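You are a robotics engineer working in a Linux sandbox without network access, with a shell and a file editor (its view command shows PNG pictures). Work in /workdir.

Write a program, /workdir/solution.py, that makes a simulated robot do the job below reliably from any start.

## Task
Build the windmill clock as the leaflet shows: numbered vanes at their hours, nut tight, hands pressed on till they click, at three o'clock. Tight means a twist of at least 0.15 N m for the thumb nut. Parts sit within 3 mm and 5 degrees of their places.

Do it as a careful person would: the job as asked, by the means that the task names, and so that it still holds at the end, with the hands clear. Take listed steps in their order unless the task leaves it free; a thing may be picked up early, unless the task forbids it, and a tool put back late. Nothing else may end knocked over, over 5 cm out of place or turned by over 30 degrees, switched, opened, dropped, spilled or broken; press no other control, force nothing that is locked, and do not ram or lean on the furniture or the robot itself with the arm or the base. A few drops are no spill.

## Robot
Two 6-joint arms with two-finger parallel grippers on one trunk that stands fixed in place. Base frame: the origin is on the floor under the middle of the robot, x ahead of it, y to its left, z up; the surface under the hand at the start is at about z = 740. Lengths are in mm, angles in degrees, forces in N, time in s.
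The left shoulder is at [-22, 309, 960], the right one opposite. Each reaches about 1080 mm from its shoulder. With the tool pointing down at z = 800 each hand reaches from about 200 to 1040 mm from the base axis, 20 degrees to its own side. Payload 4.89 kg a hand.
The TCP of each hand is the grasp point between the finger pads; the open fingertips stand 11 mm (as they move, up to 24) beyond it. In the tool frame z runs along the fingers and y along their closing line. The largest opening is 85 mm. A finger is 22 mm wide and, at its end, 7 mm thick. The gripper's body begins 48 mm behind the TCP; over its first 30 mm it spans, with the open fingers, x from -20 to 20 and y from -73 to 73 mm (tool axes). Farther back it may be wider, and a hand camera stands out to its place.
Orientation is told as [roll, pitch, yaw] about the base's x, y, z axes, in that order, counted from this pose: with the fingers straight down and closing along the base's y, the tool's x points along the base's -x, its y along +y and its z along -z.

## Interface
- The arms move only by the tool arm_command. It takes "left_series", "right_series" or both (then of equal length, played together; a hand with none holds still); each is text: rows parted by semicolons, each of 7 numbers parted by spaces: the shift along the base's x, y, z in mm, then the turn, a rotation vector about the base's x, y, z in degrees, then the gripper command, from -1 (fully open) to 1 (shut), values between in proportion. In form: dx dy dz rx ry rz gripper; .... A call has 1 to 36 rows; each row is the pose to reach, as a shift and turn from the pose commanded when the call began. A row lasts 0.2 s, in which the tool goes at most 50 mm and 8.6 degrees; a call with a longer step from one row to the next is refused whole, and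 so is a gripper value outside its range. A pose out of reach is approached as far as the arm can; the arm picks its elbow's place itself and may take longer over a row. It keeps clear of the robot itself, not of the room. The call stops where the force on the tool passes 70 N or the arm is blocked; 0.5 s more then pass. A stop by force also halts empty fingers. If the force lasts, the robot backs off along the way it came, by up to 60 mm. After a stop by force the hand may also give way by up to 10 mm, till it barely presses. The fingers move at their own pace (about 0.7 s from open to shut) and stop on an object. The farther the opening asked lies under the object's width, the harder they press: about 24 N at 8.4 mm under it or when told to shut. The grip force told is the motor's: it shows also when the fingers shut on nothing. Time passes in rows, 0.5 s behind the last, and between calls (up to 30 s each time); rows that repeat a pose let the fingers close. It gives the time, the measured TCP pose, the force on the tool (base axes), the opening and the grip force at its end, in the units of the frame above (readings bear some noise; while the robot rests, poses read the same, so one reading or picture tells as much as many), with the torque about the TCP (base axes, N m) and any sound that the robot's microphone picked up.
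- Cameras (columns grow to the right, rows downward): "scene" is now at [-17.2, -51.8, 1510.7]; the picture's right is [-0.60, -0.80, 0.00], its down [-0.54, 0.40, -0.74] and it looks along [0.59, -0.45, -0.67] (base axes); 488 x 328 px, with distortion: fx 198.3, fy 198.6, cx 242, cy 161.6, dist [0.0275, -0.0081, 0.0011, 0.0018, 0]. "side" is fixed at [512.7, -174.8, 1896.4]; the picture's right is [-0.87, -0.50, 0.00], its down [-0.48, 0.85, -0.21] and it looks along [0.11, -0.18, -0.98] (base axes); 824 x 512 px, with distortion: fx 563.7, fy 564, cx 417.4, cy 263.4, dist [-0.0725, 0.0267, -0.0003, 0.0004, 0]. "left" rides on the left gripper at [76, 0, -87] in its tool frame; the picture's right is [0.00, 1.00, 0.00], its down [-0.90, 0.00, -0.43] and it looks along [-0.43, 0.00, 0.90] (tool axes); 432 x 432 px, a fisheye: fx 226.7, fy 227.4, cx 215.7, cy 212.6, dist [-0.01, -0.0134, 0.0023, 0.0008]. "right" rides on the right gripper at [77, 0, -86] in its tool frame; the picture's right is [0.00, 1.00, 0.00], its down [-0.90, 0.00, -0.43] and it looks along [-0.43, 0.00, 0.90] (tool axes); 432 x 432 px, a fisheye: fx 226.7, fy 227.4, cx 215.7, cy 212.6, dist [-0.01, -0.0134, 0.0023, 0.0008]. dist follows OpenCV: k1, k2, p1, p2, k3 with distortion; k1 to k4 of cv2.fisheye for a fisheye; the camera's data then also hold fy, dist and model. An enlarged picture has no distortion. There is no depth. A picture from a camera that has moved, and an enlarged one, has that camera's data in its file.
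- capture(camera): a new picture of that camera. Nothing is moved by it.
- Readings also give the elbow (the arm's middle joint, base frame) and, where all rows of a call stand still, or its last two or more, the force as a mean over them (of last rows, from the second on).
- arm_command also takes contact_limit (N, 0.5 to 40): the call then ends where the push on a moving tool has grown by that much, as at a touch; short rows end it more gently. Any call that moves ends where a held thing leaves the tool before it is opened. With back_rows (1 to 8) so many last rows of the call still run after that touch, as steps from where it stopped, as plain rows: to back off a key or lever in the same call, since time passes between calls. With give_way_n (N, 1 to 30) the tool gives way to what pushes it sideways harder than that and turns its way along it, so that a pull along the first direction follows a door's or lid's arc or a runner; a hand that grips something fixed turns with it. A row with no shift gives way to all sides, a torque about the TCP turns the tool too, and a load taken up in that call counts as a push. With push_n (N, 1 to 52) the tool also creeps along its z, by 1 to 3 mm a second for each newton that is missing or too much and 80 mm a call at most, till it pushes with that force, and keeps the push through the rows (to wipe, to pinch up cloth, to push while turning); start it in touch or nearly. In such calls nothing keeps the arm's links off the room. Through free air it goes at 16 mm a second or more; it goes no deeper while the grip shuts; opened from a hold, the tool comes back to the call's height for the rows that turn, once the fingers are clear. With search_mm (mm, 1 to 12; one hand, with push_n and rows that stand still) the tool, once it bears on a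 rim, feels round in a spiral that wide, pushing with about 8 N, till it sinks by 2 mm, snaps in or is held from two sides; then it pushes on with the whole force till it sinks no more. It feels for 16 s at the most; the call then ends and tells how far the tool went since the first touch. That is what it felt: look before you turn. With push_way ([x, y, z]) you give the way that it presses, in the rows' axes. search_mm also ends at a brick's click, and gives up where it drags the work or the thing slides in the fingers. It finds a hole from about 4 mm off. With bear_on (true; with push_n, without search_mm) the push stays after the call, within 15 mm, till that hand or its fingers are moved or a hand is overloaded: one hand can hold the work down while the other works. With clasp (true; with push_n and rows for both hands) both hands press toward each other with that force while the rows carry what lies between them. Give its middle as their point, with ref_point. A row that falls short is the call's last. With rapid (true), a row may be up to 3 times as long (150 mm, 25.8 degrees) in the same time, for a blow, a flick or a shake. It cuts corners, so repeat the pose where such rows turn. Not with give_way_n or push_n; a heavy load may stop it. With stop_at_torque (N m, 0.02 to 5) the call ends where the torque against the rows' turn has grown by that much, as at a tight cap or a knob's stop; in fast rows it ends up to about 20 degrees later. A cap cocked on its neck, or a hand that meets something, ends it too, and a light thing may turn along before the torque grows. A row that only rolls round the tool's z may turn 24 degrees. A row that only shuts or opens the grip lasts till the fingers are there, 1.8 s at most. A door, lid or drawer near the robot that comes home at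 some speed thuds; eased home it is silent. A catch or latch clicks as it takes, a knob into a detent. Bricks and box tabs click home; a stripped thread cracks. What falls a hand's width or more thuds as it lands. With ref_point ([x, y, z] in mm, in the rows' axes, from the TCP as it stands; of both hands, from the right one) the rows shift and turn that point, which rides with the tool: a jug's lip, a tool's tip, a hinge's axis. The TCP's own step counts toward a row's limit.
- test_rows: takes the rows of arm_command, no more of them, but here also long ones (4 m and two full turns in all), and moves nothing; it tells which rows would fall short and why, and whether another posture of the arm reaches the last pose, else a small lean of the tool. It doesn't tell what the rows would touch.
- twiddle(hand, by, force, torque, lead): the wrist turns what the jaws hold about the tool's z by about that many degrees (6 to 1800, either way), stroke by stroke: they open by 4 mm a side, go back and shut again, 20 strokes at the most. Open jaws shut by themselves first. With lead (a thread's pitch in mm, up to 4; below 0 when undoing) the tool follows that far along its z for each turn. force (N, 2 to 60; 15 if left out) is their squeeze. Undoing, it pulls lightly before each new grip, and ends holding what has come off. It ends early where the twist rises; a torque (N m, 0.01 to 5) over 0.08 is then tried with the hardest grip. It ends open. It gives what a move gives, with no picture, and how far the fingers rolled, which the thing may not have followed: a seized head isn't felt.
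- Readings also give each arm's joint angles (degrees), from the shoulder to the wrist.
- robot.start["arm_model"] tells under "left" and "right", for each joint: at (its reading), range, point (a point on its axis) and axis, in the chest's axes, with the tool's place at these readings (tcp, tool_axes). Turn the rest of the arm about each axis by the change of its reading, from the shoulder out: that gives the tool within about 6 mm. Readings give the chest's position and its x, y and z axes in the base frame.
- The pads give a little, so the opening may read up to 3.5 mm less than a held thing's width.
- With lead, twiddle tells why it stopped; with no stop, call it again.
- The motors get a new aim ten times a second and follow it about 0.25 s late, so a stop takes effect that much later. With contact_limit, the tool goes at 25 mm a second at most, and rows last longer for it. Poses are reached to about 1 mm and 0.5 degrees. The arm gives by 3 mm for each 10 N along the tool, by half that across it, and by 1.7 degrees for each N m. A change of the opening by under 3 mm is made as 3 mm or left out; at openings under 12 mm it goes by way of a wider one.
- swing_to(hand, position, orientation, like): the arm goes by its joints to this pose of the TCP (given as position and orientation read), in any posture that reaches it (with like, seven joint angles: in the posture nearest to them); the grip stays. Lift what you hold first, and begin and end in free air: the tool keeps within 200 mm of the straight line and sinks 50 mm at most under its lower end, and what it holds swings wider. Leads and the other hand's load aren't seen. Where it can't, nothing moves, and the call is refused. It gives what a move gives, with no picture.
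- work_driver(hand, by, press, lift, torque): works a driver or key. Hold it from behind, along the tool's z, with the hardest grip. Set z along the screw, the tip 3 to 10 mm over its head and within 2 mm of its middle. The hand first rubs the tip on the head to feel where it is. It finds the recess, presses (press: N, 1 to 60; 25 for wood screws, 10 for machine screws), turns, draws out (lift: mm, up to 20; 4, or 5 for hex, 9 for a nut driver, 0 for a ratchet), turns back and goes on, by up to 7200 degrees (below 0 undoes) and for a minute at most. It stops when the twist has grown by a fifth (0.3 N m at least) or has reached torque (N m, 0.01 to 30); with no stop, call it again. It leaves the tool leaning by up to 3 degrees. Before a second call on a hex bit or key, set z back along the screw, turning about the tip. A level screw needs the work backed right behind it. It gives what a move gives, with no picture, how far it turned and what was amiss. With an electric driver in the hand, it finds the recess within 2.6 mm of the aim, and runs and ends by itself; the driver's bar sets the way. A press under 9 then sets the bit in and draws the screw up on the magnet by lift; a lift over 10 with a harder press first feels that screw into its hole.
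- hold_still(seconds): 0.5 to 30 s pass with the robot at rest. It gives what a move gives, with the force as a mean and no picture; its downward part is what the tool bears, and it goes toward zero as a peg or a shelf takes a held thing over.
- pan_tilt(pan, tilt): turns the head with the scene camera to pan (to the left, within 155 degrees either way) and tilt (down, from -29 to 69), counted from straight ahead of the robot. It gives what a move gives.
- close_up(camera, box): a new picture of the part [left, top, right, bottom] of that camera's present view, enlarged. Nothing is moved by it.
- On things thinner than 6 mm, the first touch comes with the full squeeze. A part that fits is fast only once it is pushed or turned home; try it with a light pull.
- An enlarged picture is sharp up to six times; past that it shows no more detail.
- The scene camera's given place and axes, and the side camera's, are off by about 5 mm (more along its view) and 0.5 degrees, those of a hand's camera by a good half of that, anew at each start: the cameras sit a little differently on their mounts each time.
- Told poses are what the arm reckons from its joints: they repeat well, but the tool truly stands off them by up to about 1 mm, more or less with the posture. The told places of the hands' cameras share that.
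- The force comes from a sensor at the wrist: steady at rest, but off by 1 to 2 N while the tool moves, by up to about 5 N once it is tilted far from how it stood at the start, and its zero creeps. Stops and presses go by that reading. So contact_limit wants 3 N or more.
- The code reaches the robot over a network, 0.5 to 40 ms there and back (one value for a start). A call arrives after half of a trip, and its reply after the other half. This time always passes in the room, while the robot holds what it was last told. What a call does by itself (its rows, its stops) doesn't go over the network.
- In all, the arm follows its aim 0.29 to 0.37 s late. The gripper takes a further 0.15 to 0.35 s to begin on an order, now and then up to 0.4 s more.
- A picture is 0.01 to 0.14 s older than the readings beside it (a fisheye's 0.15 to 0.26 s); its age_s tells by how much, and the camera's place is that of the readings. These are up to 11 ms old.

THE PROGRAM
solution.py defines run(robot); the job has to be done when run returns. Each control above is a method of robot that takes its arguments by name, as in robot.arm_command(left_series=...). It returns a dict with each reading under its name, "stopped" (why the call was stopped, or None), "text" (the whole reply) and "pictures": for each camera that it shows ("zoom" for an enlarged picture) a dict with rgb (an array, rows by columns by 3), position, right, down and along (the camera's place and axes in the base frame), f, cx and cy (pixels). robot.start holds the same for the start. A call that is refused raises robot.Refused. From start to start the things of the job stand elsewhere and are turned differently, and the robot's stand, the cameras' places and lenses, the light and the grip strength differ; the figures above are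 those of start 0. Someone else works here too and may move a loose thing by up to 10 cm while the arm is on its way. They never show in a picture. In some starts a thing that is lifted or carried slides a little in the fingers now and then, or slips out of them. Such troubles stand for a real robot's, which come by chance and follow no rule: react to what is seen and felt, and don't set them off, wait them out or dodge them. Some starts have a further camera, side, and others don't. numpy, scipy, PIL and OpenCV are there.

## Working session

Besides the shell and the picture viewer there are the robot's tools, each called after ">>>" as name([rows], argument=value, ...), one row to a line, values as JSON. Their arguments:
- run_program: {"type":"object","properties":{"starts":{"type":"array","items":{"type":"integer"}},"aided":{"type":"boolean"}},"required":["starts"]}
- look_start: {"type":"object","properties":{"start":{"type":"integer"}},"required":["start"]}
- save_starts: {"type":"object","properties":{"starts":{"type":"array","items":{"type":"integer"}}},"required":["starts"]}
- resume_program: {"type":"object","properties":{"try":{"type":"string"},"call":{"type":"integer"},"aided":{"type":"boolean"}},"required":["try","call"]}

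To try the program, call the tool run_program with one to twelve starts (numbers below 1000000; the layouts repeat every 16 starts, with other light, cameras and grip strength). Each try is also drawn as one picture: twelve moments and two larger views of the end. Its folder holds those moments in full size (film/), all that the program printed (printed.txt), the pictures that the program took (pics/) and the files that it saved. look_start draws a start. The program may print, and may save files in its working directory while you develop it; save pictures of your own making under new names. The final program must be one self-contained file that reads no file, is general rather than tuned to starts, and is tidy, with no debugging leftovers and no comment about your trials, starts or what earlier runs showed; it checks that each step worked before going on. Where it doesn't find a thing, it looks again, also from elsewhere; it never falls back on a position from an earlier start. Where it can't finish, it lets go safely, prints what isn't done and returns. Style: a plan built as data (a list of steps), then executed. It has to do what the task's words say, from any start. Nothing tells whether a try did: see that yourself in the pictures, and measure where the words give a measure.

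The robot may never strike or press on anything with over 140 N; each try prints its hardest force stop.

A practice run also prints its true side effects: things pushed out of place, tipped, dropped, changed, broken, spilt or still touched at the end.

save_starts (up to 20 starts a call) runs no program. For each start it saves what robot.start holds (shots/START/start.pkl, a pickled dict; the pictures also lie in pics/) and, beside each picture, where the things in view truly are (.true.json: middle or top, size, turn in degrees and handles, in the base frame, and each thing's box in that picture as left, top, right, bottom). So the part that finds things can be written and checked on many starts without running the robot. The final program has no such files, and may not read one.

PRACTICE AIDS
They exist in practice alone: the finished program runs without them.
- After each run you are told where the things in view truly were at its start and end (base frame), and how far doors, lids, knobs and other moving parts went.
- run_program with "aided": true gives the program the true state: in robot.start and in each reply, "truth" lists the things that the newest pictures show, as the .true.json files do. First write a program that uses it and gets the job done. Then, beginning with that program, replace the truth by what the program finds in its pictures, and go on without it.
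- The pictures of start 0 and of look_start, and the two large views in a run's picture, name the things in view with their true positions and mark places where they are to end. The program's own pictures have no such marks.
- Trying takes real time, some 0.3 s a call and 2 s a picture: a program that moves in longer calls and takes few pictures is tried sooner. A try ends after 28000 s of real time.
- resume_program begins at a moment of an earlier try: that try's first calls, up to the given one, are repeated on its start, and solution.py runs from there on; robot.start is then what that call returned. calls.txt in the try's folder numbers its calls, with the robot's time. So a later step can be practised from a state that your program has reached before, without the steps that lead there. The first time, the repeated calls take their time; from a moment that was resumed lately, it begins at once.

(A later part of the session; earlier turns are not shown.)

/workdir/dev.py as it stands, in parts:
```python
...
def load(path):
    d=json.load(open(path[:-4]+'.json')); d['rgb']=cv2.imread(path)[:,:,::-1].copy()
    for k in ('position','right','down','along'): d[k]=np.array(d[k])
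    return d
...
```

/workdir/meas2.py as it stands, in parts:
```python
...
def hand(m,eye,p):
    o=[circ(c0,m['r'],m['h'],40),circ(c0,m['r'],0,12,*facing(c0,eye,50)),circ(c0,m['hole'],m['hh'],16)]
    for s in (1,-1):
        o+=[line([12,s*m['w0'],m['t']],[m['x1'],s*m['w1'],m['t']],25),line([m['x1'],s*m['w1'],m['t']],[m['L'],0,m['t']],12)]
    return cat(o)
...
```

```bash
cd /workdir; cat > src/a_head.py <<'EOF'
"""Builds the windmill clock: vanes, hub cover, thumb nut, hour hand and minute hand.

Parts are found by fitting their edges in the hand cameras' pictures. Each is picked up, measured
again in the fingers, set on its place under a force limit and checked before the next step begins.
Lengths are in mm and angles in degrees; a pose is a 4 x 4 matrix in the robot's base frame.
"""
import itertools
from collections import namedtuple

import cv2
import numpy as np
from scipy.spatial.transform import Rotation

# The leaflet's steps: (what to do, kind of part, hour at which it points).
PLAN = (
    [("set_vane", "III", 3), ("set_vane", "VI", 6), ("set_vane", "IX", 9)]
    + [("set_vane", "plain", hour) for hour in (1, 2, 4, 5, 7, 8, 10, 11)]
    + [("set_cover", "cover", 12), ("screw_nut", "nut", 12),
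       ("press_hand", "hour hand", 3), ("press_hand", "minute hand", 12)]
)

TABLE = 740.0          # rough height of the table top
BOARD_THICKNESS = 9.0


class Trouble(Exception):
    """A step did not go as planned; it may be tried again."""


# ---------------------------------------------------------------- poses

def rigid(rotation=np.eye(3), place=(0, 0, 0)):
    pose = np.eye(4)
    pose[:3, :3], pose[:3, 3] = rotation, place
    return pose


def turn(x=0.0, y=0.0, z=0.0):
    """The pose that turns by this rotation vector."""
    return rigid(Rotation.from_rotvec([x, y, z], degrees=True).as_matrix())


def shift(x=0.0, y=0.0, z=0.0):
    return rigid(place=(x, y, z))


def level(x, y, z, yaw=0.0):
    return shift(x, y, z) @ turn(z=yaw)


def nudged(pose, change):
    """The pose shifted by change[:3] and turned about its own origin by change[3:], base axes."""
    return rigid(turn(*change[3:])[:3, :3] @ pose[:3, :3], pose[:3, 3] + change[:3])


def difference(pose, start):
    """The change that nudges start to pose."""
    spin = Rotation.from_matrix(pose[:3, :3] @ start[:3, :3].T).as_rotvec(degrees=True)
    return np.r_[pose[:3, 3] - start[:3, 3], spin]


def apply(pose, points):
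    return np.asarray(points, float) @ pose[:3, :3].T + pose[:3, 3]


def lean(pose):
    """How far the pose's z axis is from the vertical, up or down."""
    return np.degrees(np.arccos(np.clip(abs(pose[..., 2, 2]), 0, 1)))


def heading(pose):
    return np.degrees(np.arctan2(pose[1, 0], pose[0, 0]))


def wrapped(angle, period=360.0):
    return (angle + period / 2) % period - period / 2


def unit(vectors):
    return vectors / np.maximum(norm(vectors, axis=-1, keepdims=True), 1e-9)


inv, norm = np.linalg.inv, np.linalg.norm
DOWN = turn(y=180)     # the tool with its fingers straight down, closing along the base's y
EOF
cat > src/d_arm.py <<'EOF'
# ---------------------------------------------------------------- arms

class Arm:
    """One arm: its reach, its straight moves, its gripper and its camera."""

    WRIST_LIMIT = 166.0    # the last joint is kept this near the middle of its range
    SPARE_REACH = 9.0

    def __init__(self, link, side):
        self.link, self.side = link, side
        model = link.robot.start["arm_model"][side]
        joints = np.array(model["point"]) + link.reading["chest position"]
        across = np.array(model["axis"][1])
        flat = joints - np.outer(joints @ across, across)
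        self.base = joints[0]
        self.offset = np.dot(joints[6] - joints[0], across)
        self.length = norm(flat[3] - flat[1]) + norm(flat[4] - flat[3])
        self.knuckle = norm((flat[6] - flat[5])[:2])
        self.hand_length = model["point"][5][2] - model["tcp"][2]
        self.aim = self.pose
        self.opening = FULL_OPENING
        self.mount = np.eye(4)     # how the camera truly sits, relative to its told place
        self.calibrated = False

    def read(self, name):
        return self.link.reading[f"{self.side}_{name}"]

    @property
    def pose(self):
        spin = Rotation.from_euler("xyz", self.read("orientation"), degrees=True).as_matrix()
        return rigid(spin, self.read("position")) @ DOWN

    @property
    def width(self):
        return self.read("width")

    def posture(self, poses):
        """For tool poses: the reach to spare, the last joint's angle and the arm's bearing."""
        along, camera_side = poses[..., :3, 2], poses[..., :3, 0]
        wrist = poses[..., :3, 3] - self.hand_length * along - self.base
        radius = np.maximum(norm(wrist[..., :2], axis=-1), abs(self.offset) + 1)
        bearing = np.arctan2(wrist[..., 1], wrist[..., 0]) - np.arcsin(self.offset / radius)
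        across = np.stack([-np.sin(bearing), np.cos(bearing), 0 * bearing], -1)
        outward = unit(np.cross(along, across))
        stretch = norm(wrist - self.knuckle * outward - self.offset * across, axis=-1)
        roll = np.arctan2((np.cross(outward, camera_side) * along).sum(-1),
                          -(outward * camera_side).sum(-1))
        spare = np.minimum(self.length - stretch, stretch - 180)
        return spare, np.degrees(roll), np.degrees(bearing)

    def reaches(self, poses, spare=SPARE_REACH, wrist=WRIST_LIMIT):
        left, roll, _ = self.posture(poses)
        return (left >= spare) & (abs(roll) <= wrist)

    def line(self, start, end, step=45.0):
        """Poses from start to end, a row apart; the wrist turns the way that its range allows."""
        def split(pose):
            axis = np.cross([0, 0, -1], pose[:3, 2])
            tilt = unit(axis) * lean(pose)
            return tilt, heading(turn(*-tilt) @ pose @ DOWN), sum(self.posture(pose)[1:])

        (tilt0, yaw0, round0), (tilt1, yaw1, round1) = split(start), split(end)
        spin = round1 - round0 + wrapped(yaw1 - yaw0 - (round1 - round0))
        travel = end[:3, 3] - start[:3, 3]
        count = 1 + int(max(norm(travel) / step, np.hypot(spin, norm(tilt1 - tilt0)) / 7.8))
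        return [shift(*(start[:3, 3] + s * travel)) @ turn(*(tilt0 + s * (tilt1 - tilt0)))
                @ turn(z=yaw0 + s * spin) @ DOWN for s in np.arange(1, count + 1) / count]

    def follow(self, poses, **options):
        """Goes through the poses, one a row. Returns why it stopped early, or None."""
        poses = list(poses) + [poses[-1]]
        command = 1 - 2 * np.clip(self.opening / FULL_OPENING, 0, 1)
        while poses:
            rows = [difference(pose, self.aim) for pose in poses[:36]]
            rows = list(itertools.takewhile(lambda row: norm(row[3:]) < 150, rows))
            text = "; ".join(" ".join(f"{v:.3f}" for v in (*row, command)) for row in rows)
            stopped = self.link.call("arm_command", **{f"{self.side}_series": text}, **options)
            self.aim, poses = poses[len(rows) - 1], poses[len(rows):]
            off = difference(self.pose, self.aim)
            if stopped or norm(off[:3]) > 6 or norm(off[3:]) > 2:
                self.aim = self.pose
            if stopped:
                return stopped
        return None

    def move(self, *targets, step=45.0, **options):
        poses = [self.aim]
        for target in targets:
            poses += self.line(poses[-1], target, step)
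        return self.follow(poses[1:], **options)

    def set_opening(self, opening):
        self.opening = opening
        self.follow([self.aim])


class Link:
    """The robot's controls, with the newest readings and what has been heard."""

    def __init__(self, robot):
        self.robot, self.reading, self.heard = robot, robot.start, ""

    def call(self, control, **arguments):
        try:
            self.reading = getattr(self.robot, control)(**arguments)
        except self.robot.Refused as refusal:
            raise Trouble(f"{control} was refused: {refusal}") from None
        self.heard += f" {self.reading.get('heard') or ''}"
        return self.reading["stopped"]
EOF
cat > exp/e8.py <<'EOF'
FULL_OPENING=85.0
import time,pickle
def ext(w): return np.interp(w,[0,20,30,40,50,65,85],[23.8,24,23.3,22.2,20.7,17.5,11])
def run(robot):
    if 'arm_model' not in robot.start: robot.start['arm_model']=pickle.load(open('/workdir/shots/8/start.pkl','rb'))['arm_model']
    L=Link(robot); a=Arm(L,'right'); a.opening=0; pics=[]
    def say(tag):
        r=L.reading; print(tag,r['t'],(r['stopped'] or '')[:55],a.read('position'),a.read('orientation'),r.get('right_mean force',a.read('wrist_force')),'Mz',a.read('torque')[2],'w',a.width,r.get('heard',''))
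    def look(box,tag):
        z=dict(robot.close_up(camera='right',box=box)['pictures']['zoom']); z.update(tag=tag,tool=a.pose,width=a.width,cam='right'); pics.append(z)
    def T(x,y,z,yaw): return level(x,y,z,yaw)@DOWN
    cx,cy=835.8,-15.1
    a.move(T(cx,cy,865,170)); print(a.posture(a.pose),a.read('joint angles')); look([150,190,280,320],'hover')
    a.move(T(cx,cy,815,170),step=2,contact_limit=4); say('touch'); z=a.pose[2,3]
    def roll(deg,step,**kw):
        n=int(np.ceil(abs(deg)/step)); s=a.aim
        return a.follow([s@turn(z=deg*k/n) for k in range(1,n+1)],**kw)
    for k in range(12):
        z-=1.25*300/360
        a.move(T(cx,cy,z,170))
        st=roll(300,23 if k<5 else 8,stop_at_torque=0.08); say('stroke %d'%k)
        if st: break
        a.set_opening(36); roll(-300,23); a.set_opening(0)
    L.call('hold_still',seconds=0.5); say('rest'); look([150,190,280,320],'down')
    a.move(shift(z=-4)@a.aim,step=2); say('press')
    for k in range(14):
        roll(3,3); say('turn')
        if a.read('torque')[2]>0.3: break
    a.set_opening(36); say('open'); a.move(shift(z=50)@a.aim)
    a.move(T(cx,cy,870,0)); look([150,190,280,320],'tight')
    pickle.dump(pics,open('pics.pkl','wb'))
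EOF
cat src/a_head.py src/d_arm.py exp/e8.py > solution.py
```

```text
(no output)
```

>>> resume_program(try="runs/009_start8", call=103)

```text
start 8: the program ran to its end; ended at 250 s after 63 calls; force stops 0; side effects: none; picture: runs/013_start8/film.png
truly, at the start (base frame, mm): plain vane middle [750.0, -230.0, 753.0], turned -90.0 degrees; plain vane middle [750.0, 200.0, 753.0], turned -90.0 degrees; number three vane middle [910.0, 266.0, 754.0], turned 90.0 degrees; plain vane middle [750.0, -362.0, 753.0], turned -90.0 degrees; plain vane middle [750.0, 266.0, 753.0], turned 90.0 degrees; number six vane middle [750.0, -296.0, 754.0], turned 90.0 degrees; plain vane middle [706.0, 432.0, 753.0], turned 138.0 degrees; plain vane middle [910.0, 200.0, 753.0], turned -90.0 degrees; number nine vane middle [750.0, 332.0, 754.0], turned -90.0 degrees; plain vane middle [910.0, 332.0, 753.0], turned -90.0 degrees; plain vane middle [895.0, 436.0, 753.0], turned 173.0 degrees; hub cover middle [920.0, -265.0, 757.0], turned -90.0 degrees; thumb nut middle [734.0, -495.0, 745.0], turned -132.0 degrees; hour hand middle [888.0, -365.0, 754.0], turned 0.0 degrees; minute hand middle [890.0, -468.0, 754.0], turned -41.0 degrees
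truly, at the end (base frame, mm): plain vane middle [791.0, -95.0, 773.0], turned 151.0 degrees; plain vane middle [750.0, 200.0, 753.0], turned -90.0 degrees; number three vane middle [910.0, 266.0, 754.0], turned 90.0 degrees; plain vane middle [790.0, 65.0, 773.0], turned 30.0 degrees; plain vane middle [750.0, 266.0, 753.0], turned 90.0 degrees; number six vane middle [750.0, -296.0, 754.0], turned 90.0 degrees; plain vane middle [706.0, 432.0, 753.0], turned 138.0 degrees; plain vane middle [910.0, 200.0, 753.0], turned -90.0 degrees; number nine vane middle [750.0, 332.0, 754.0], turned -90.0 degrees; plain vane middle [910.0, 332.0, 753.0], turned -90.0 degrees; plain vane middle [895.0, 436.0, 753.0], turned 173.0 degrees; hub cover middle [836.0, -15.0, 786.0], turned -90.0 degrees; thumb nut middle [837.0, -15.0, 806.0], turned 59.0 degrees; hour hand middle [888.0, -365.0, 754.0], turned 0.0 degrees; minute hand middle [890.0, -468.0, 754.0], turned -41.0 degrees; clock frame middle [854.0, -15.0, 787.0], turned -90.0 degrees
(np.float64(38.139690562350324), np.float64(151.2175410681237), np.float64(18.78242937565348)) [18.8, 62.3, 0.0, 35.2, 97.3, 90.1, -151.2]
touch 160.2 stopped in row 16 (right hand): the force on the tool c [835.0, -15.1, 839.7] [0.2, -0.2, 170.0] [-0.9, 0.5, -0.3] Mz 0.01 w 26.0 
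stroke 0 166.6  [836.2, -15.6, 838.7] [-0.2, 0.1, -129.8] [-0.9, -0.5, -0.6] Mz 0.0 w 26.0 
stroke 1 182.3  [836.5, -15.1, 839.5] [0.0, 0.3, -130.0] [-0.3, -0.1, 4.3] Mz -0.02 w 3.6 
stroke 2 197.8  [836.6, -14.6, 839.3] [0.0, 0.7, -129.9] [-0.4, -0.9, 3.7] Mz -0.01 w 3.6 
stroke 3 213.2  [836.5, -15.3, 836.3] [-0.1, 0.2, -130.1] [0.2, -0.3, 0.0] Mz -0.06 w 5.6 
stroke 4 223.8 stopped in row 3 (right hand): the torque grew by the a [836.3, -15.3, 835.4] [0.0, 0.3, 155.9] [0.7, 0.2, 0.9] Mz 0.03 w 5.6 
rest 224.8  [836.3, -15.3, 835.4] [0.0, 0.2, 159.2] [-0.09, 0.4, 0.25] Mz 0.0 w 5.6 
press 226.4  [836.2, -15.3, 835.4] [0.0, 0.3, 159.2] [-1.5, -0.4, 6.9] Mz 0.02 w 5.6 
turn 227.5  [836.3, -15.3, 835.4] [-0.1, 0.4, 156.4] [-1.3, -0.6, 7.3] Mz 0.09 w 5.6 
turn 228.6  [836.4, -15.4, 835.4] [-0.1, 0.4, 153.3] [-1.7, -0.7, 7.1] Mz 0.08 w 5.6 
turn 229.7  [836.4, -15.4, 835.4] [-0.1, 0.4, 150.2] [-1.7, -0.3, 6.7] Mz 0.08 w 5.6 
turn 230.8  [836.4, -15.4, 835.3] [-0.1, 0.4, 147.5] [-1.7, -0.6, 6.7] Mz 0.07 w 5.6 
turn 231.9  [836.4, -15.4, 835.3] [-0.2, 0.3, 144.4] [-1.7, -0.9, 7.3] Mz 0.06 w 5.6 
turn 233.0  [836.4, -15.5, 835.3] [-0.2, 0.3, 141.3] [-2.4, -0.5, 7.2] Mz 0.04 w 5.6 
turn 234.1  [836.5, -15.5, 835.3] [-0.2, 0.3, 138.5] [-2.6, -0.7, 6.7] Mz 0.05 w 5.6 
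turn 235.2  [836.5, -15.7, 835.4] [-0.2, 0.3, 135.4] [-1.7, -1.0, 6.2] Mz 0.07 w 5.2 
turn 236.3  [836.5, -15.7, 835.4] [-0.2, 0.3, 132.5] [-1.8, -0.6, 6.4] Mz 0.09 w 5.6 
turn 237.4  [836.5, -15.7, 835.4] [-0.2, 0.3, 129.5] [-1.8, -0.9, 7.1] Mz 0.1 w 5.6 
turn 238.5  [836.5, -15.7, 835.4] [-0.3, 0.2, 126.5] [-2.1, -1.1, 6.7] Mz 0.1 w 5.6 
turn 239.6  [836.5, -15.8, 835.4] [-0.3, 0.2, 123.6] [-2.1, -0.9, 7.0] Mz 0.07 w 5.6 
turn 240.7  [836.5, -15.8, 835.3] [-0.3, 0.2, 120.6] [-1.7, -0.9, 6.7] Mz 0.07 w 5.6 
turn 241.8  [836.5, -15.8, 835.3] [-0.3, 0.2, 117.5] [-2.0, -1.2, 6.9] Mz 0.07 w 5.6 
open 244.1  [836.5, -15.9, 835.4] [-0.3, 0.2, 117.5] [0.1, 0.0, 0.13] Mz 0.01 w 36.0
```

```bash
cd /workdir; cat runs/013_start8/printed.txt | cut -c1-170 | head -14
```

```text
(np.float64(38.139690562350324), np.float64(151.2175410681237), np.float64(18.78242937565348)) [18.8, 62.3, 0.0, 35.2, 97.3, 90.1, -151.2]
touch 160.2 stopped in row 16 (right hand): the force on the tool c [835.0, -15.1, 839.7] [0.2, -0.2, 170.0] [-0.9, 0.5, -0.3] Mz 0.01 w 26.0 
stroke 0 166.6  [836.2, -15.6, 838.7] [-0.2, 0.1, -129.8] [-0.9, -0.5, -0.6] Mz 0.0 w 26.0 
stroke 1 182.3  [836.5, -15.1, 839.5] [0.0, 0.3, -130.0] [-0.3, -0.1, 4.3] Mz -0.02 w 3.6 
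stroke 2 197.8  [836.6, -14.6, 839.3] [0.0, 0.7, -129.9] [-0.4, -0.9, 3.7] Mz -0.01 w 3.6 
stroke 3 213.2  [836.5, -15.3, 836.3] [-0.1, 0.2, -130.1] [0.2, -0.3, 0.0] Mz -0.06 w 5.6 
stroke 4 223.8 stopped in row 3 (right hand): the torque grew by the a [836.3, -15.3, 835.4] [0.0, 0.3, 155.9] [0.7, 0.2, 0.9] Mz 0.03 w 5.6 
rest 224.8  [836.3, -15.3, 835.4] [0.0, 0.2, 159.2] [-0.09, 0.4, 0.25] Mz 0.0 w 5.6 
press 226.4  [836.2, -15.3, 835.4] [0.0, 0.3, 159.2] [-1.5, -0.4, 6.9] Mz 0.02 w 5.6 
turn 227.5  [836.3, -15.3, 835.4] [-0.1, 0.4, 156.4] [-1.3, -0.6, 7.3] Mz 0.09 w 5.6 
turn 228.6  [836.4, -15.4, 835.4] [-0.1, 0.4, 153.3] [-1.7, -0.7, 7.1] Mz 0.08 w 5.6 
turn 229.7  [836.4, -15.4, 835.4] [-0.1, 0.4, 150.2] [-1.7, -0.3, 6.7] Mz 0.08 w 5.6 
turn 230.8  [836.4, -15.4, 835.3] [-0.1, 0.4, 147.5] [-1.7, -0.6, 6.7] Mz 0.07 w 5.6 
turn 231.9  [836.4, -15.4, 835.3] [-0.2, 0.3, 144.4] [-1.7, -0.9, 7.3] Mz 0.06 w 5.6 
```

```bash
cd /workdir && ls -la . src exp runs && cat src/a_head.py src/d_arm.py
```

```text
.:
total 72
drwxr-xr-x  9 agent agent 4096 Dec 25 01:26 .
drwxr-xr-x 22 root  root  4096 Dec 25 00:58 ..
-rw-r--r--  1 agent agent 1140 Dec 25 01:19 dev.py
drwxr-xr-x  2 agent agent 4096 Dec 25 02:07 exp
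-rw-r--r--  1 agent agent 5245 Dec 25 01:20 meas.py
-rw-r--r--  1 agent agent 2267 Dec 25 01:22 meas2.py
-rw-r--r--  1 agent agent  692 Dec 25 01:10 mont.py
drwxr-xr-x  2 agent agent 4096 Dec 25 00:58 pics
drwxr-xr-x 17 agent agent 4096 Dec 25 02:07 runs
drwxr-xr-x 18 agent agent 4096 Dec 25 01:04 shots
-rw-r--r--  1 agent agent  293 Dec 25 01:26 show.py
-rw-r--r--  1 agent agent 9479 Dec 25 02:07 solution.py
drwxr-xr-x  2 agent agent 4096 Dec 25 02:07 src
drwxr-xr-x  3 agent agent 4096 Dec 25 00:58 start0
drwxr-xr-x  2 agent agent 4096 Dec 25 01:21 tmp

exp:
total 44
drwxr-xr-x 2 agent agent 4096 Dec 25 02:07 .
drwxr-xr-x 9 agent agent 4096 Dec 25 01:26 ..
-rw-r--r-- 1 agent agent 1404 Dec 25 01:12 e1.py
-rw-r--r-- 1 agent agent 2161 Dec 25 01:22 e2.py
-rw-r--r-- 1 agent agent 1859 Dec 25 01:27 e3.py
-rw-r--r-- 1 agent agent  770 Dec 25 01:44 e4.py
-rw-r--r-- 1 agent agent  831 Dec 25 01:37 e5.py
-rw-r--r-- 1 agent agent 1832 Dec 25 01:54 e6.py
-rw-r--r-- 1 agent agent 1328 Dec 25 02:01 e7.py
-rw-r--r-- 1 agent agent 1772 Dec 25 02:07 e8.py
-rw-r--r-- 1 agent agent 2544 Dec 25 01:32 lib0.py

runs:
total 68
drwxr-xr-x 17 agent agent 4096 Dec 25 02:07 .
drwxr-xr-x  9 agent agent 4096 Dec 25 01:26 ..
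drwxr-xr-x  3 agent agent 4096 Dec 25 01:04 002_start1
drwxr-xr-x  4 agent agent 4096 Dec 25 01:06 003_start8
drwxr-xr-x  4 agent agent 4096 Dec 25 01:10 004_start8
drwxr-xr-x  4 agent agent 4096 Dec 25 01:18 005_start8
drwxr-xr-x  4 agent agent 4096 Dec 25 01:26 006_start8
drwxr-xr-x  4 agent agent 4096 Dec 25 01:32 007_start8
drwxr-xr-x  4 agent agent 4096 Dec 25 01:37 008_start8
drwxr-xr-x  4 agent agent 4096 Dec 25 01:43 009_start8
drwxr-xr-x  4 agent agent 4096 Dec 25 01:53 010_start8
drwxr-xr-x  4 agent agent 4096 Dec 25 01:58 011_start8
drwxr-xr-x  4 agent agent 4096 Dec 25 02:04 012_start13
drwxr-xr-x  4 agent agent 4096 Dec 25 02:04 012_start14
drwxr-xr-x  4 agent agent 4096 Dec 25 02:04 012_start3
drwxr-xr-x  4 agent agent 4096 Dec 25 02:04 012_start8
drwxr-xr-x  4 agent agent 4096 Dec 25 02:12 013_start8

src:
total 20
drwxr-xr-x 2 agent agent 4096 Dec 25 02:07 .
drwxr-xr-x 9 agent agent 4096 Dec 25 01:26 ..
-rw-r--r-- 1 agent agent 2651 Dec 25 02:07 a_head.py
-rw-r--r-- 1 agent agent 5056 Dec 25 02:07 d_arm.py
"""Builds the windmill clock: vanes, hub cover, thumb nut, hour hand and minute hand.

Parts are found by fitting their edges in the hand cameras' pictures. Each is picked up, measured
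again in the fingers, set on its place under a force limit and checked before the next step begins.
Lengths are in mm and angles in degrees; a pose is a 4 x 4 matrix in the robot's base frame.
"""
import itertools
from collections import namedtuple

import cv2
import numpy as np
from scipy.spatial.transform import Rotation

# The leaflet's steps: (what to do, kind of part, hour at which it points).
PLAN = (
    [("set_vane", "III", 3), ("set_vane", "VI", 6), ("set_vane", "IX", 9)]
    + [("set_vane", "plain", hour) for hour in (1, 2, 4, 5, 7, 8, 10, 11)]
    + [("set_cover", "cover", 12), ("screw_nut", "nut", 12),
       ("press_hand", "hour hand", 3), ("press_hand", "minute hand", 12)]
)

TABLE = 740.0          # rough height of the table top
BOARD_THICKNESS = 9.0


class Trouble(Exception):
    """A step did not go as planned; it may be tried again."""


# ---------------------------------------------------------------- poses

def rigid(rotation=np.eye(3), place=(0, 0, 0)):
    pose = np.eye(4)
    pose[:3, :3], pose[:3, 3] = rotation, place
    return pose


def turn(x=0.0, y=0.0, z=0.0):
    """The pose that turns by this rotation vector."""
    return rigid(Rotation.from_rotvec([x, y, z], degrees=True).as_matrix())


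def shift(x=0.0, y=0.0, z=0.0):
    return rigid(place=(x, y, z))


def level(x, y, z, yaw=0.0):
    return shift(x, y, z) @ turn(z=yaw)


def nudged(pose, change):
    """The pose shifted by change[:3] and turned about its own origin by change[3:], base axes."""
    return rigid(turn(*change[3:])[:3, :3] @ pose[:3, :3], pose[:3, 3] + change[:3])


def difference(pose, start):
    """The change that nudges start to pose."""
    spin = Rotation.from_matrix(pose[:3, :3] @ start[:3, :3].T).as_rotvec(degrees=True)
    return np.r_[pose[:3, 3] - start[:3, 3], spin]


def apply(pose, points):
    return np.asarray(points, float) @ pose[:3, :3].T + pose[:3, 3]


def lean(pose):
    """How far the pose's z axis is from the vertical, up or down."""
    return np.degrees(np.arccos(np.clip(abs(pose[..., 2, 2]), 0, 1)))


def heading(pose):
    return np.degrees(np.arctan2(pose[1, 0], pose[0, 0]))


def wrapped(angle, period=360.0):
    return (angle + period / 2) % period - period / 2


def unit(vectors):
    return vectors / np.maximum(norm(vectors, axis=-1, keepdims=True), 1e-9)


inv, norm = np.linalg.inv, np.linalg.norm
DOWN = turn(y=180)     # the tool with its fingers straight down, closing along the base's y
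# ---------------------------------------------------------------- arms

class Arm:
    """One arm: its reach, its straight moves, its gripper and its camera."""

    WRIST_LIMIT = 166.0    # the last joint is kept this near the middle of its range
    SPARE_REACH = 9.0

    def __init__(self, link, side):
        self.link, self.side = link, side
        model = link.robot.start["arm_model"][side]
        joints = np.array(model["point"]) + link.reading["chest position"]
        across = np.array(model["axis"][1])
        flat = joints - np.outer(joints @ across, across)
        self.base = joints[0]
        self.offset = np.dot(joints[6] - joints[0], across)
        self.length = norm(flat[3] - flat[1]) + norm(flat[4] - flat[3])
        self.knuckle = norm((flat[6] - flat[5])[:2])
        self.hand_length = model["point"][5][2] - model["tcp"][2]
        self.aim = self.pose
        self.opening = FULL_OPENING
        self.mount = np.eye(4)     # how the camera truly sits, relative to its told place
        self.calibrated = False

    def read(self, name):
        return self.link.reading[f"{self.side}_{name}"]

    @property
    def pose(self):
        spin = Rotation.from_euler("xyz", self.read("orientation"), degrees=True).as_matrix()
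        return rigid(spin, self.read("position")) @ DOWN

    @property
    def width(self):
        return self.read("width")

    def posture(self, poses):
        """For tool poses: the reach to spare, the last joint's angle and the arm's bearing."""
        along, camera_side = poses[..., :3, 2], poses[..., :3, 0]
        wrist = poses[..., :3, 3] - self.hand_length * along - self.base
        radius = np.maximum(norm(wrist[..., :2], axis=-1), abs(self.offset) + 1)
        bearing = np.arctan2(wrist[..., 1], wrist[..., 0]) - np.arcsin(self.offset / radius)
        across = np.stack([-np.sin(bearing), np.cos(bearing), 0 * bearing], -1)
        outward = unit(np.cross(along, across))
        stretch = norm(wrist - self.knuckle * outward - self.offset * across, axis=-1)
        roll = np.arctan2((np.cross(outward, camera_side) * along).sum(-1),
                          -(outward * camera_side).sum(-1))
        spare = np.minimum(self.length - stretch, stretch - 180)
        return spare, np.degrees(roll), np.degrees(bearing)

    def reaches(self, poses, spare=SPARE_REACH, wrist=WRIST_LIMIT):
        left, roll, _ = self.posture(poses)
        return (left >= spare) & (abs(roll) <= wrist)

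    def line(self, start, end, step=45.0):
        """Poses from start to end, a row apart; the wrist turns the way that its range allows."""
        def split(pose):
            axis = np.cross([0, 0, -1], pose[:3, 2])
            tilt = unit(axis) * lean(pose)
            return tilt, heading(turn(*-tilt) @ pose @ DOWN), sum(self.posture(pose)[1:])

        (tilt0, yaw0, round0), (tilt1, yaw1, round1) = split(start), split(end)
        spin = round1 - round0 + wrapped(yaw1 - yaw0 - (round1 - round0))
        travel = end[:3, 3] - start[:3, 3]
        count = 1 + int(max(norm(travel) / step, np.hypot(spin, norm(tilt1 - tilt0)) / 7.8))
        return [shift(*(start[:3, 3] + s * travel)) @ turn(*(tilt0 + s * (tilt1 - tilt0)))
                @ turn(z=yaw0 + s * spin) @ DOWN for s in np.arange(1, count + 1) / count]

    def follow(self, poses, **options):
        """Goes through the poses, one a row. Returns why it stopped early, or None."""
        poses = list(poses) + [poses[-1]]
        command = 1 - 2 * np.clip(self.opening / FULL_OPENING, 0, 1)
        while poses:
            rows = [difference(pose, self.aim) for pose in poses[:36]]
            rows = list(itertools.takewhile(lambda row: norm(row[3:]) < 150, rows))
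            text = "; ".join(" ".join(f"{v:.3f}" for v in (*row, command)) for row in rows)
            stopped = self.link.call("arm_command", **{f"{self.side}_series": text}, **options)
            self.aim, poses = poses[len(rows) - 1], poses[len(rows):]
            off = difference(self.pose, self.aim)
            if stopped or norm(off[:3]) > 6 or norm(off[3:]) > 2:
                self.aim = self.pose
            if stopped:
                return stopped
        return None

    def move(self, *targets, step=45.0, **options):
        poses = [self.aim]
        for target in targets:
            poses += self.line(poses[-1], target, step)
        return self.follow(poses[1:], **options)

    def set_opening(self, opening):
        self.opening = opening
        self.follow([self.aim])


class Link:
    """The robot's controls, with the newest readings and what has been heard."""

    def __init__(self, robot):
        self.robot, self.reading, self.heard = robot, robot.start, ""

    def call(self, control, **arguments):
        try:
            self.reading = getattr(self.robot, control)(**arguments)
        except self.robot.Refused as refusal:
            raise Trouble(f"{control} was refused: {refusal}") from None
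        self.heard += f" {self.reading.get('heard') or ''}"
        return self.reading["stopped"]
```

```bash
cd /workdir && cat exp/e8.py && cat exp/lib0.py && cat dev.py && cat meas2.py && cat show.py mont.py
```

```text
FULL_OPENING=85.0
import time,pickle
def ext(w): return np.interp(w,[0,20,30,40,50,65,85],[23.8,24,23.3,22.2,20.7,17.5,11])
def run(robot):
    if 'arm_model' not in robot.start: robot.start['arm_model']=pickle.load(open('/workdir/shots/8/start.pkl','rb'))['arm_model']
    L=Link(robot); a=Arm(L,'right'); a.opening=0; pics=[]
    def say(tag):
        r=L.reading; print(tag,r['t'],(r['stopped'] or '')[:55],a.read('position'),a.read('orientation'),r.get('right_mean force',a.read('wrist_force')),'Mz',a.read('torque')[2],'w',a.width,r.get('heard',''))
    def look(box,tag):
        z=dict(robot.close_up(camera='right',box=box)['pictures']['zoom']); z.update(tag=tag,tool=a.pose,width=a.width,cam='right'); pics.append(z)
    def T(x,y,z,yaw): return level(x,y,z,yaw)@DOWN
    cx,cy=835.8,-15.1
    a.move(T(cx,cy,865,170)); print(a.posture(a.pose),a.read('joint angles')); look([150,190,280,320],'hover')
    a.move(T(cx,cy,815,170),step=2,contact_limit=4); say('touch'); z=a.pose[2,3]
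    def roll(deg,step,**kw):
        n=int(np.ceil(abs(deg)/step)); s=a.aim
        return a.follow([s@turn(z=deg*k/n) for k in range(1,n+1)],**kw)
    for k in range(12):
        z-=1.25*300/360
        a.move(T(cx,cy,z,170))
        st=roll(300,23 if k<5 else 8,stop_at_torque=0.08); say('stroke %d'%k)
        if st: break
        a.set_opening(36); roll(-300,23); a.set_opening(0)
    L.call('hold_still',seconds=0.5); say('rest'); look([150,190,280,320],'down')
    a.move(shift(z=-4)@a.aim,step=2); say('press')
    for k in range(14):
        roll(3,3); say('turn')
        if a.read('torque')[2]>0.3: break
    a.set_opening(36); say('open'); a.move(shift(z=50)@a.aim)
    a.move(T(cx,cy,870,0)); look([150,190,280,320],'tight')
    pickle.dump(pics,open('pics.pkl','wb'))
import numpy as np, time, pickle, cv2
from scipy.spatial.transform import Rotation as Rot
R0=np.diag([-1.,1,-1])
def TT(R,p):
    T=np.eye(4); T[:3,:3]=R; T[:3,3]=p; return T
def RR(yaw,pitch=0,roll=0): return Rot.from_euler('xyz',[roll,pitch,yaw],degrees=True).as_matrix()@R0
class X:
    def __init__(s,robot):
        s.robot=robot; s.r=robot.start; s.g={'left':-1,'right':-1}; s.pics=[]
    def pose(s,h):
        return np.array(s.r[h+'_position'],float), Rot.from_euler('xyz',s.r[h+'_orientation'],degrees=True).as_matrix()@R0
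    def move(s,h,p,R=None,g=None,step=45,still=2,say=False,**kw):
        p0,Rc=s.pose(h)
        if R is None: R=Rc
        if g is not None: s.g[h]=g
        d=np.array(p)-p0; w=Rot.from_matrix(R@Rc.T).as_rotvec(degrees=True)
        n=int(max(np.linalg.norm(d)/step,np.linalg.norm(w)/8,0))+1
        rows=[list(d*k/n)+list(w*k/n)+[s.g[h]] for k in range(1,n+1)]
        rows+= [rows[-1]]*still
        s.r=r=s.robot.arm_command(**{h+'_series':'; '.join(' '.join('%.3f'%v for v in row) for row in rows)},**kw)
        if say or r['stopped']: s.say(h)
        return r
    def say(s,h,tag=''):
        r=s.r
        print(tag,'t',r['t'],'stop',(r['stopped'] or '')[:70],r[h+'_position'],r[h+'_orientation'],'F',r.get(h+'_mean force',r[h+'_wrist_force']),'M',r[h+'_torque'],'w',r[h+'_width'],r[h+'_grasp_force'],{k:v for k,v in r.items() if k not in KNOWN and not k.startswith(('left','right','stopped'))} or '')
    def rel(s,h,d,**kw): return s.move(h,s.pose(h)[0]+d,**kw)
    def grip(s,h,w):
        s.g[h]=1-2*w/85
        s.r=s.robot.arm_command(**{h+'_series':'0 0 0 0 0 0 %.4f'%s.g[h]})
    def hold(s,t=0.5): s.r=s.robot.hold_still(seconds=t)
    def zoom(s,h,box,tag=''):
        z=s.robot.close_up(camera=h,box=[int(round(b)) for b in box])['pictures']['zoom']
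        z=dict(z); z['tag']=tag; z['cam']=h; z['box']=box
        if h in('left','right'): z['tool']=TT(*s.pose(h)[::-1]); z['width']=s.r[h+'_width']
        s.pics.append(z); return z
    def look(s,h,P,rad,tag=''):
        p,R=s.pose(h)
        c=p+R@[76.5,0,-86.5]; Rc=R@np.array([[0,1,0],[-.902,0,-.431],[-.431,0,.902]]).T
        q=Rc.T@(np.array(P)-c); th=np.arctan2(np.hypot(*q[:2]),q[2]); u=q[:2]/max(1e-9,np.hypot(*q[:2]))*th*227+[215.7,212.6]
        a=rad/np.linalg.norm(q)*227
        return s.zoom(h,np.clip([u[0]-a,u[1]-a,u[0]+a,u[1]+a],0,432),tag)
    def save(s,name='pics.pkl'): pickle.dump(s.pics,open(name,'wb'))
KNOWN={'stopped','text','t','chest position','chest axes','head pan, tilt','pictures','truth','arm_model'}
import json,cv2,numpy as np,pickle
from mont import mont
def load(path):
    d=json.load(open(path[:-4]+'.json')); d['rgb']=cv2.imread(path)[:,:,::-1].copy()
    for k in ('position','right','down','along'): d[k]=np.array(d[k])
    return d
def proj(p,P):
    q=(np.asarray(P,float)-p['position'])@np.array([p['right'],p['down'],p['along']]).T
    return q[...,:2]/q[...,2:]*p['f']+[p['cx'],p['cy']]
def plane(p,o,a,b,ra,rb,s,grid=10):
    A,B=np.meshgrid(np.arange(ra[0],ra[1],s),np.arange(rb[1],rb[0],-s))
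    P=np.array(o)+A[...,None]*np.array(a)+B[...,None]*np.array(b)
    uv=proj(p,P).astype(np.float32)
    im=cv2.remap(p['rgb'][:,:,::-1].copy(),uv[...,0],uv[...,1],cv2.INTER_CUBIC)
    ov=im.copy()
    for v in np.arange(np.ceil(ra[0]/grid)*grid,ra[1],grid):
        x=int(round((v-ra[0])/s)); cv2.line(ov,(x,0),(x,9999),(255,255,0),1); cv2.putText(im,'%d'%v,(x+1,10),0,0.35,(255,255,255),1)
    for v in np.arange(np.ceil(rb[0]/grid)*grid,rb[1],grid):
        y=int(round((rb[1]-v)/s)); cv2.line(ov,(0,y),(9999,y),(255,255,0),1); cv2.putText(im,'%d'%v,(1,y-1),0,0.35,(255,255,255),1)
    return cv2.addWeighted(im,0.75,ov,0.25,0)
from meas import *
P=pickle.load(open('runs/005_start8/pics.pkl','rb')); cam=pickle.load(open('tmp/par.pkl','rb'))['cam']
c0=np.zeros(2)
def cover(m,eye,p):
    return cat([circ(c0,m['r'],m['t'],90),circ(c0,m['r'],0,30,*facing(c0,eye,50)),circ(c0,m['rb'],m['h'],40),circ(c0,m['rb'],m['t'],20,*facing(c0,eye,60)),circ(c0,m['hole'],m['h'],24)])
d=fit(P[22:26],cover,dict(cam=cam,pose=[921,-265,749,0,0,0],r=54,t=5,rb=19,h=16,hole=4.5),[('pose',[0,1,2])]+[(k,None) for k in 'r t rb h hole'.split()],(10,8,5,3,2))
def hand(m,eye,p):
    o=[circ(c0,m['r'],m['h'],40),circ(c0,m['r'],0,12,*facing(c0,eye,50)),circ(c0,m['hole'],m['hh'],16)]
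    for s in (1,-1):
        o+=[line([12,s*m['w0'],m['t']],[m['x1'],s*m['w1'],m['t']],25),line([m['x1'],s*m['w1'],m['t']],[m['L'],0,m['t']],12)]
    return cat(o)
fr=[(k,None) for k in 'r h hole hh w0 t x1 w1 L'.split()]
d=fit(P[26:30],hand,dict(cam=cam,pose=[856.5,-365,749,0,0,0],r=9,h=10,hole=3,hh=9,w0=3.7,t=2,x1=52,w1=9,L=74),[('pose',[0,1,2,5])]+fr,(10,8,5,3,2))
def nut(m,eye,p):
    a=np.arange(13)*np.pi/6; V=m['r']*np.c_[np.cos(a),np.sin(a)]
    o=[line([*V[i],m['h']],[*V[i+1],m['h']],5) for i in range(12)]+[circ(c0,m['hole'],m['h'],30)]
    return cat(o)
d=fit(P[34:38],nut,dict(cam=cam,pose=[735,-495,740,0,0,-12],r=14,h=10,hole=4.2),[('pose',[0,1,5])]+[(k,None) for k in 'r h hole'.split()],(16,10,8,5,3,2))
def vane(m,eye,p):
    return cat(vane_top(m,0,m['t'])+[circ([m['p1'],0],m['hole'],m['t'],16),circ([m['p2'],0],m['hole'],m['t'],16)])
for pics,po in ((P[38:42],[691,-362,749,0,0,0]),(P[42:46],[811,-296,749,0,0,180])):
    d=fit(pics,vane,dict(cam=cam,pose=po,L=120,w0=7.1,k=.153,t=9,p1=11,p2=78,hole=3),[('pose',[0,1,5])]+[(k,None) for k in 'L w0 k t p1 p2 hole'.split()],(10,8,5,3,2)); print(d['k'])
def fix(p):
    p=dict(p); T=camT(p,cam); p['position']=T[:3,3]; p['right'],p['down'],p['along']=T[:3,:3].T; return p
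ims=[plane(fix(P[20]),[836.1,-15.1,749],[0,-1,0],[0,0,1],(-10,10),(15,85),0.08,2),
 plane(fix(P[42]),[811,-296,758],[0,1,0],[-1,0,0],(-30,30),(-5,135),0.16,5),
 plane(fix(P[30]),[890,-468,754],[0.755,-0.656,0],[0.656,0.755,0],(-25,25),(-70,70),0.16,5),
 plane(fix(P[26]),[856.5,-365,759],[0,-1,0],[1,0,0],(-12,12),(-14,21),0.04,1)]
cv2.imwrite('tmp/a.png',np.hstack([i[:870] for i in ims]))
import sys,pickle,cv2
from mont import mont
P=pickle.load(open(sys.argv[1],'rb')); idx=[int(a) for a in sys.argv[3:]] or range(len(P))
mont([cv2.putText(P[i]['rgb'][:,:,::-1].copy(),'%d %s'%(i,P[i]['tag']),(4,14),0,0.5,(0,255,255),1) for i in idx],'tmp/a.png',int(sys.argv[2]),size=(400,400))
import sys,cv2,numpy as np
def mont(files,out,cols=3,size=None,label=True):
    ims=[cv2.imread(f) if isinstance(f,str) else f for f in files]
    if size is None: size=(ims[0].shape[1],ims[0].shape[0])
    o=[]
    for f,im in zip(files,ims):
        im=cv2.resize(im,size,interpolation=cv2.INTER_AREA if im.shape[1]>size[0] else cv2.INTER_CUBIC)
        if label and isinstance(f,str): cv2.putText(im,f.split('/')[-1][:-4],(4,14),0,0.45,(0,255,255),1)
        o.append(im)
    while len(o)%cols: o.append(np.zeros_like(o[0]))
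    cv2.imwrite(out,np.vstack([np.hstack(o[i:i+cols]) for i in range(0,len(o),cols)]))
if __name__=='__main__':
    mont(sys.argv[3:],sys.argv[1],int(sys.argv[2]))
```

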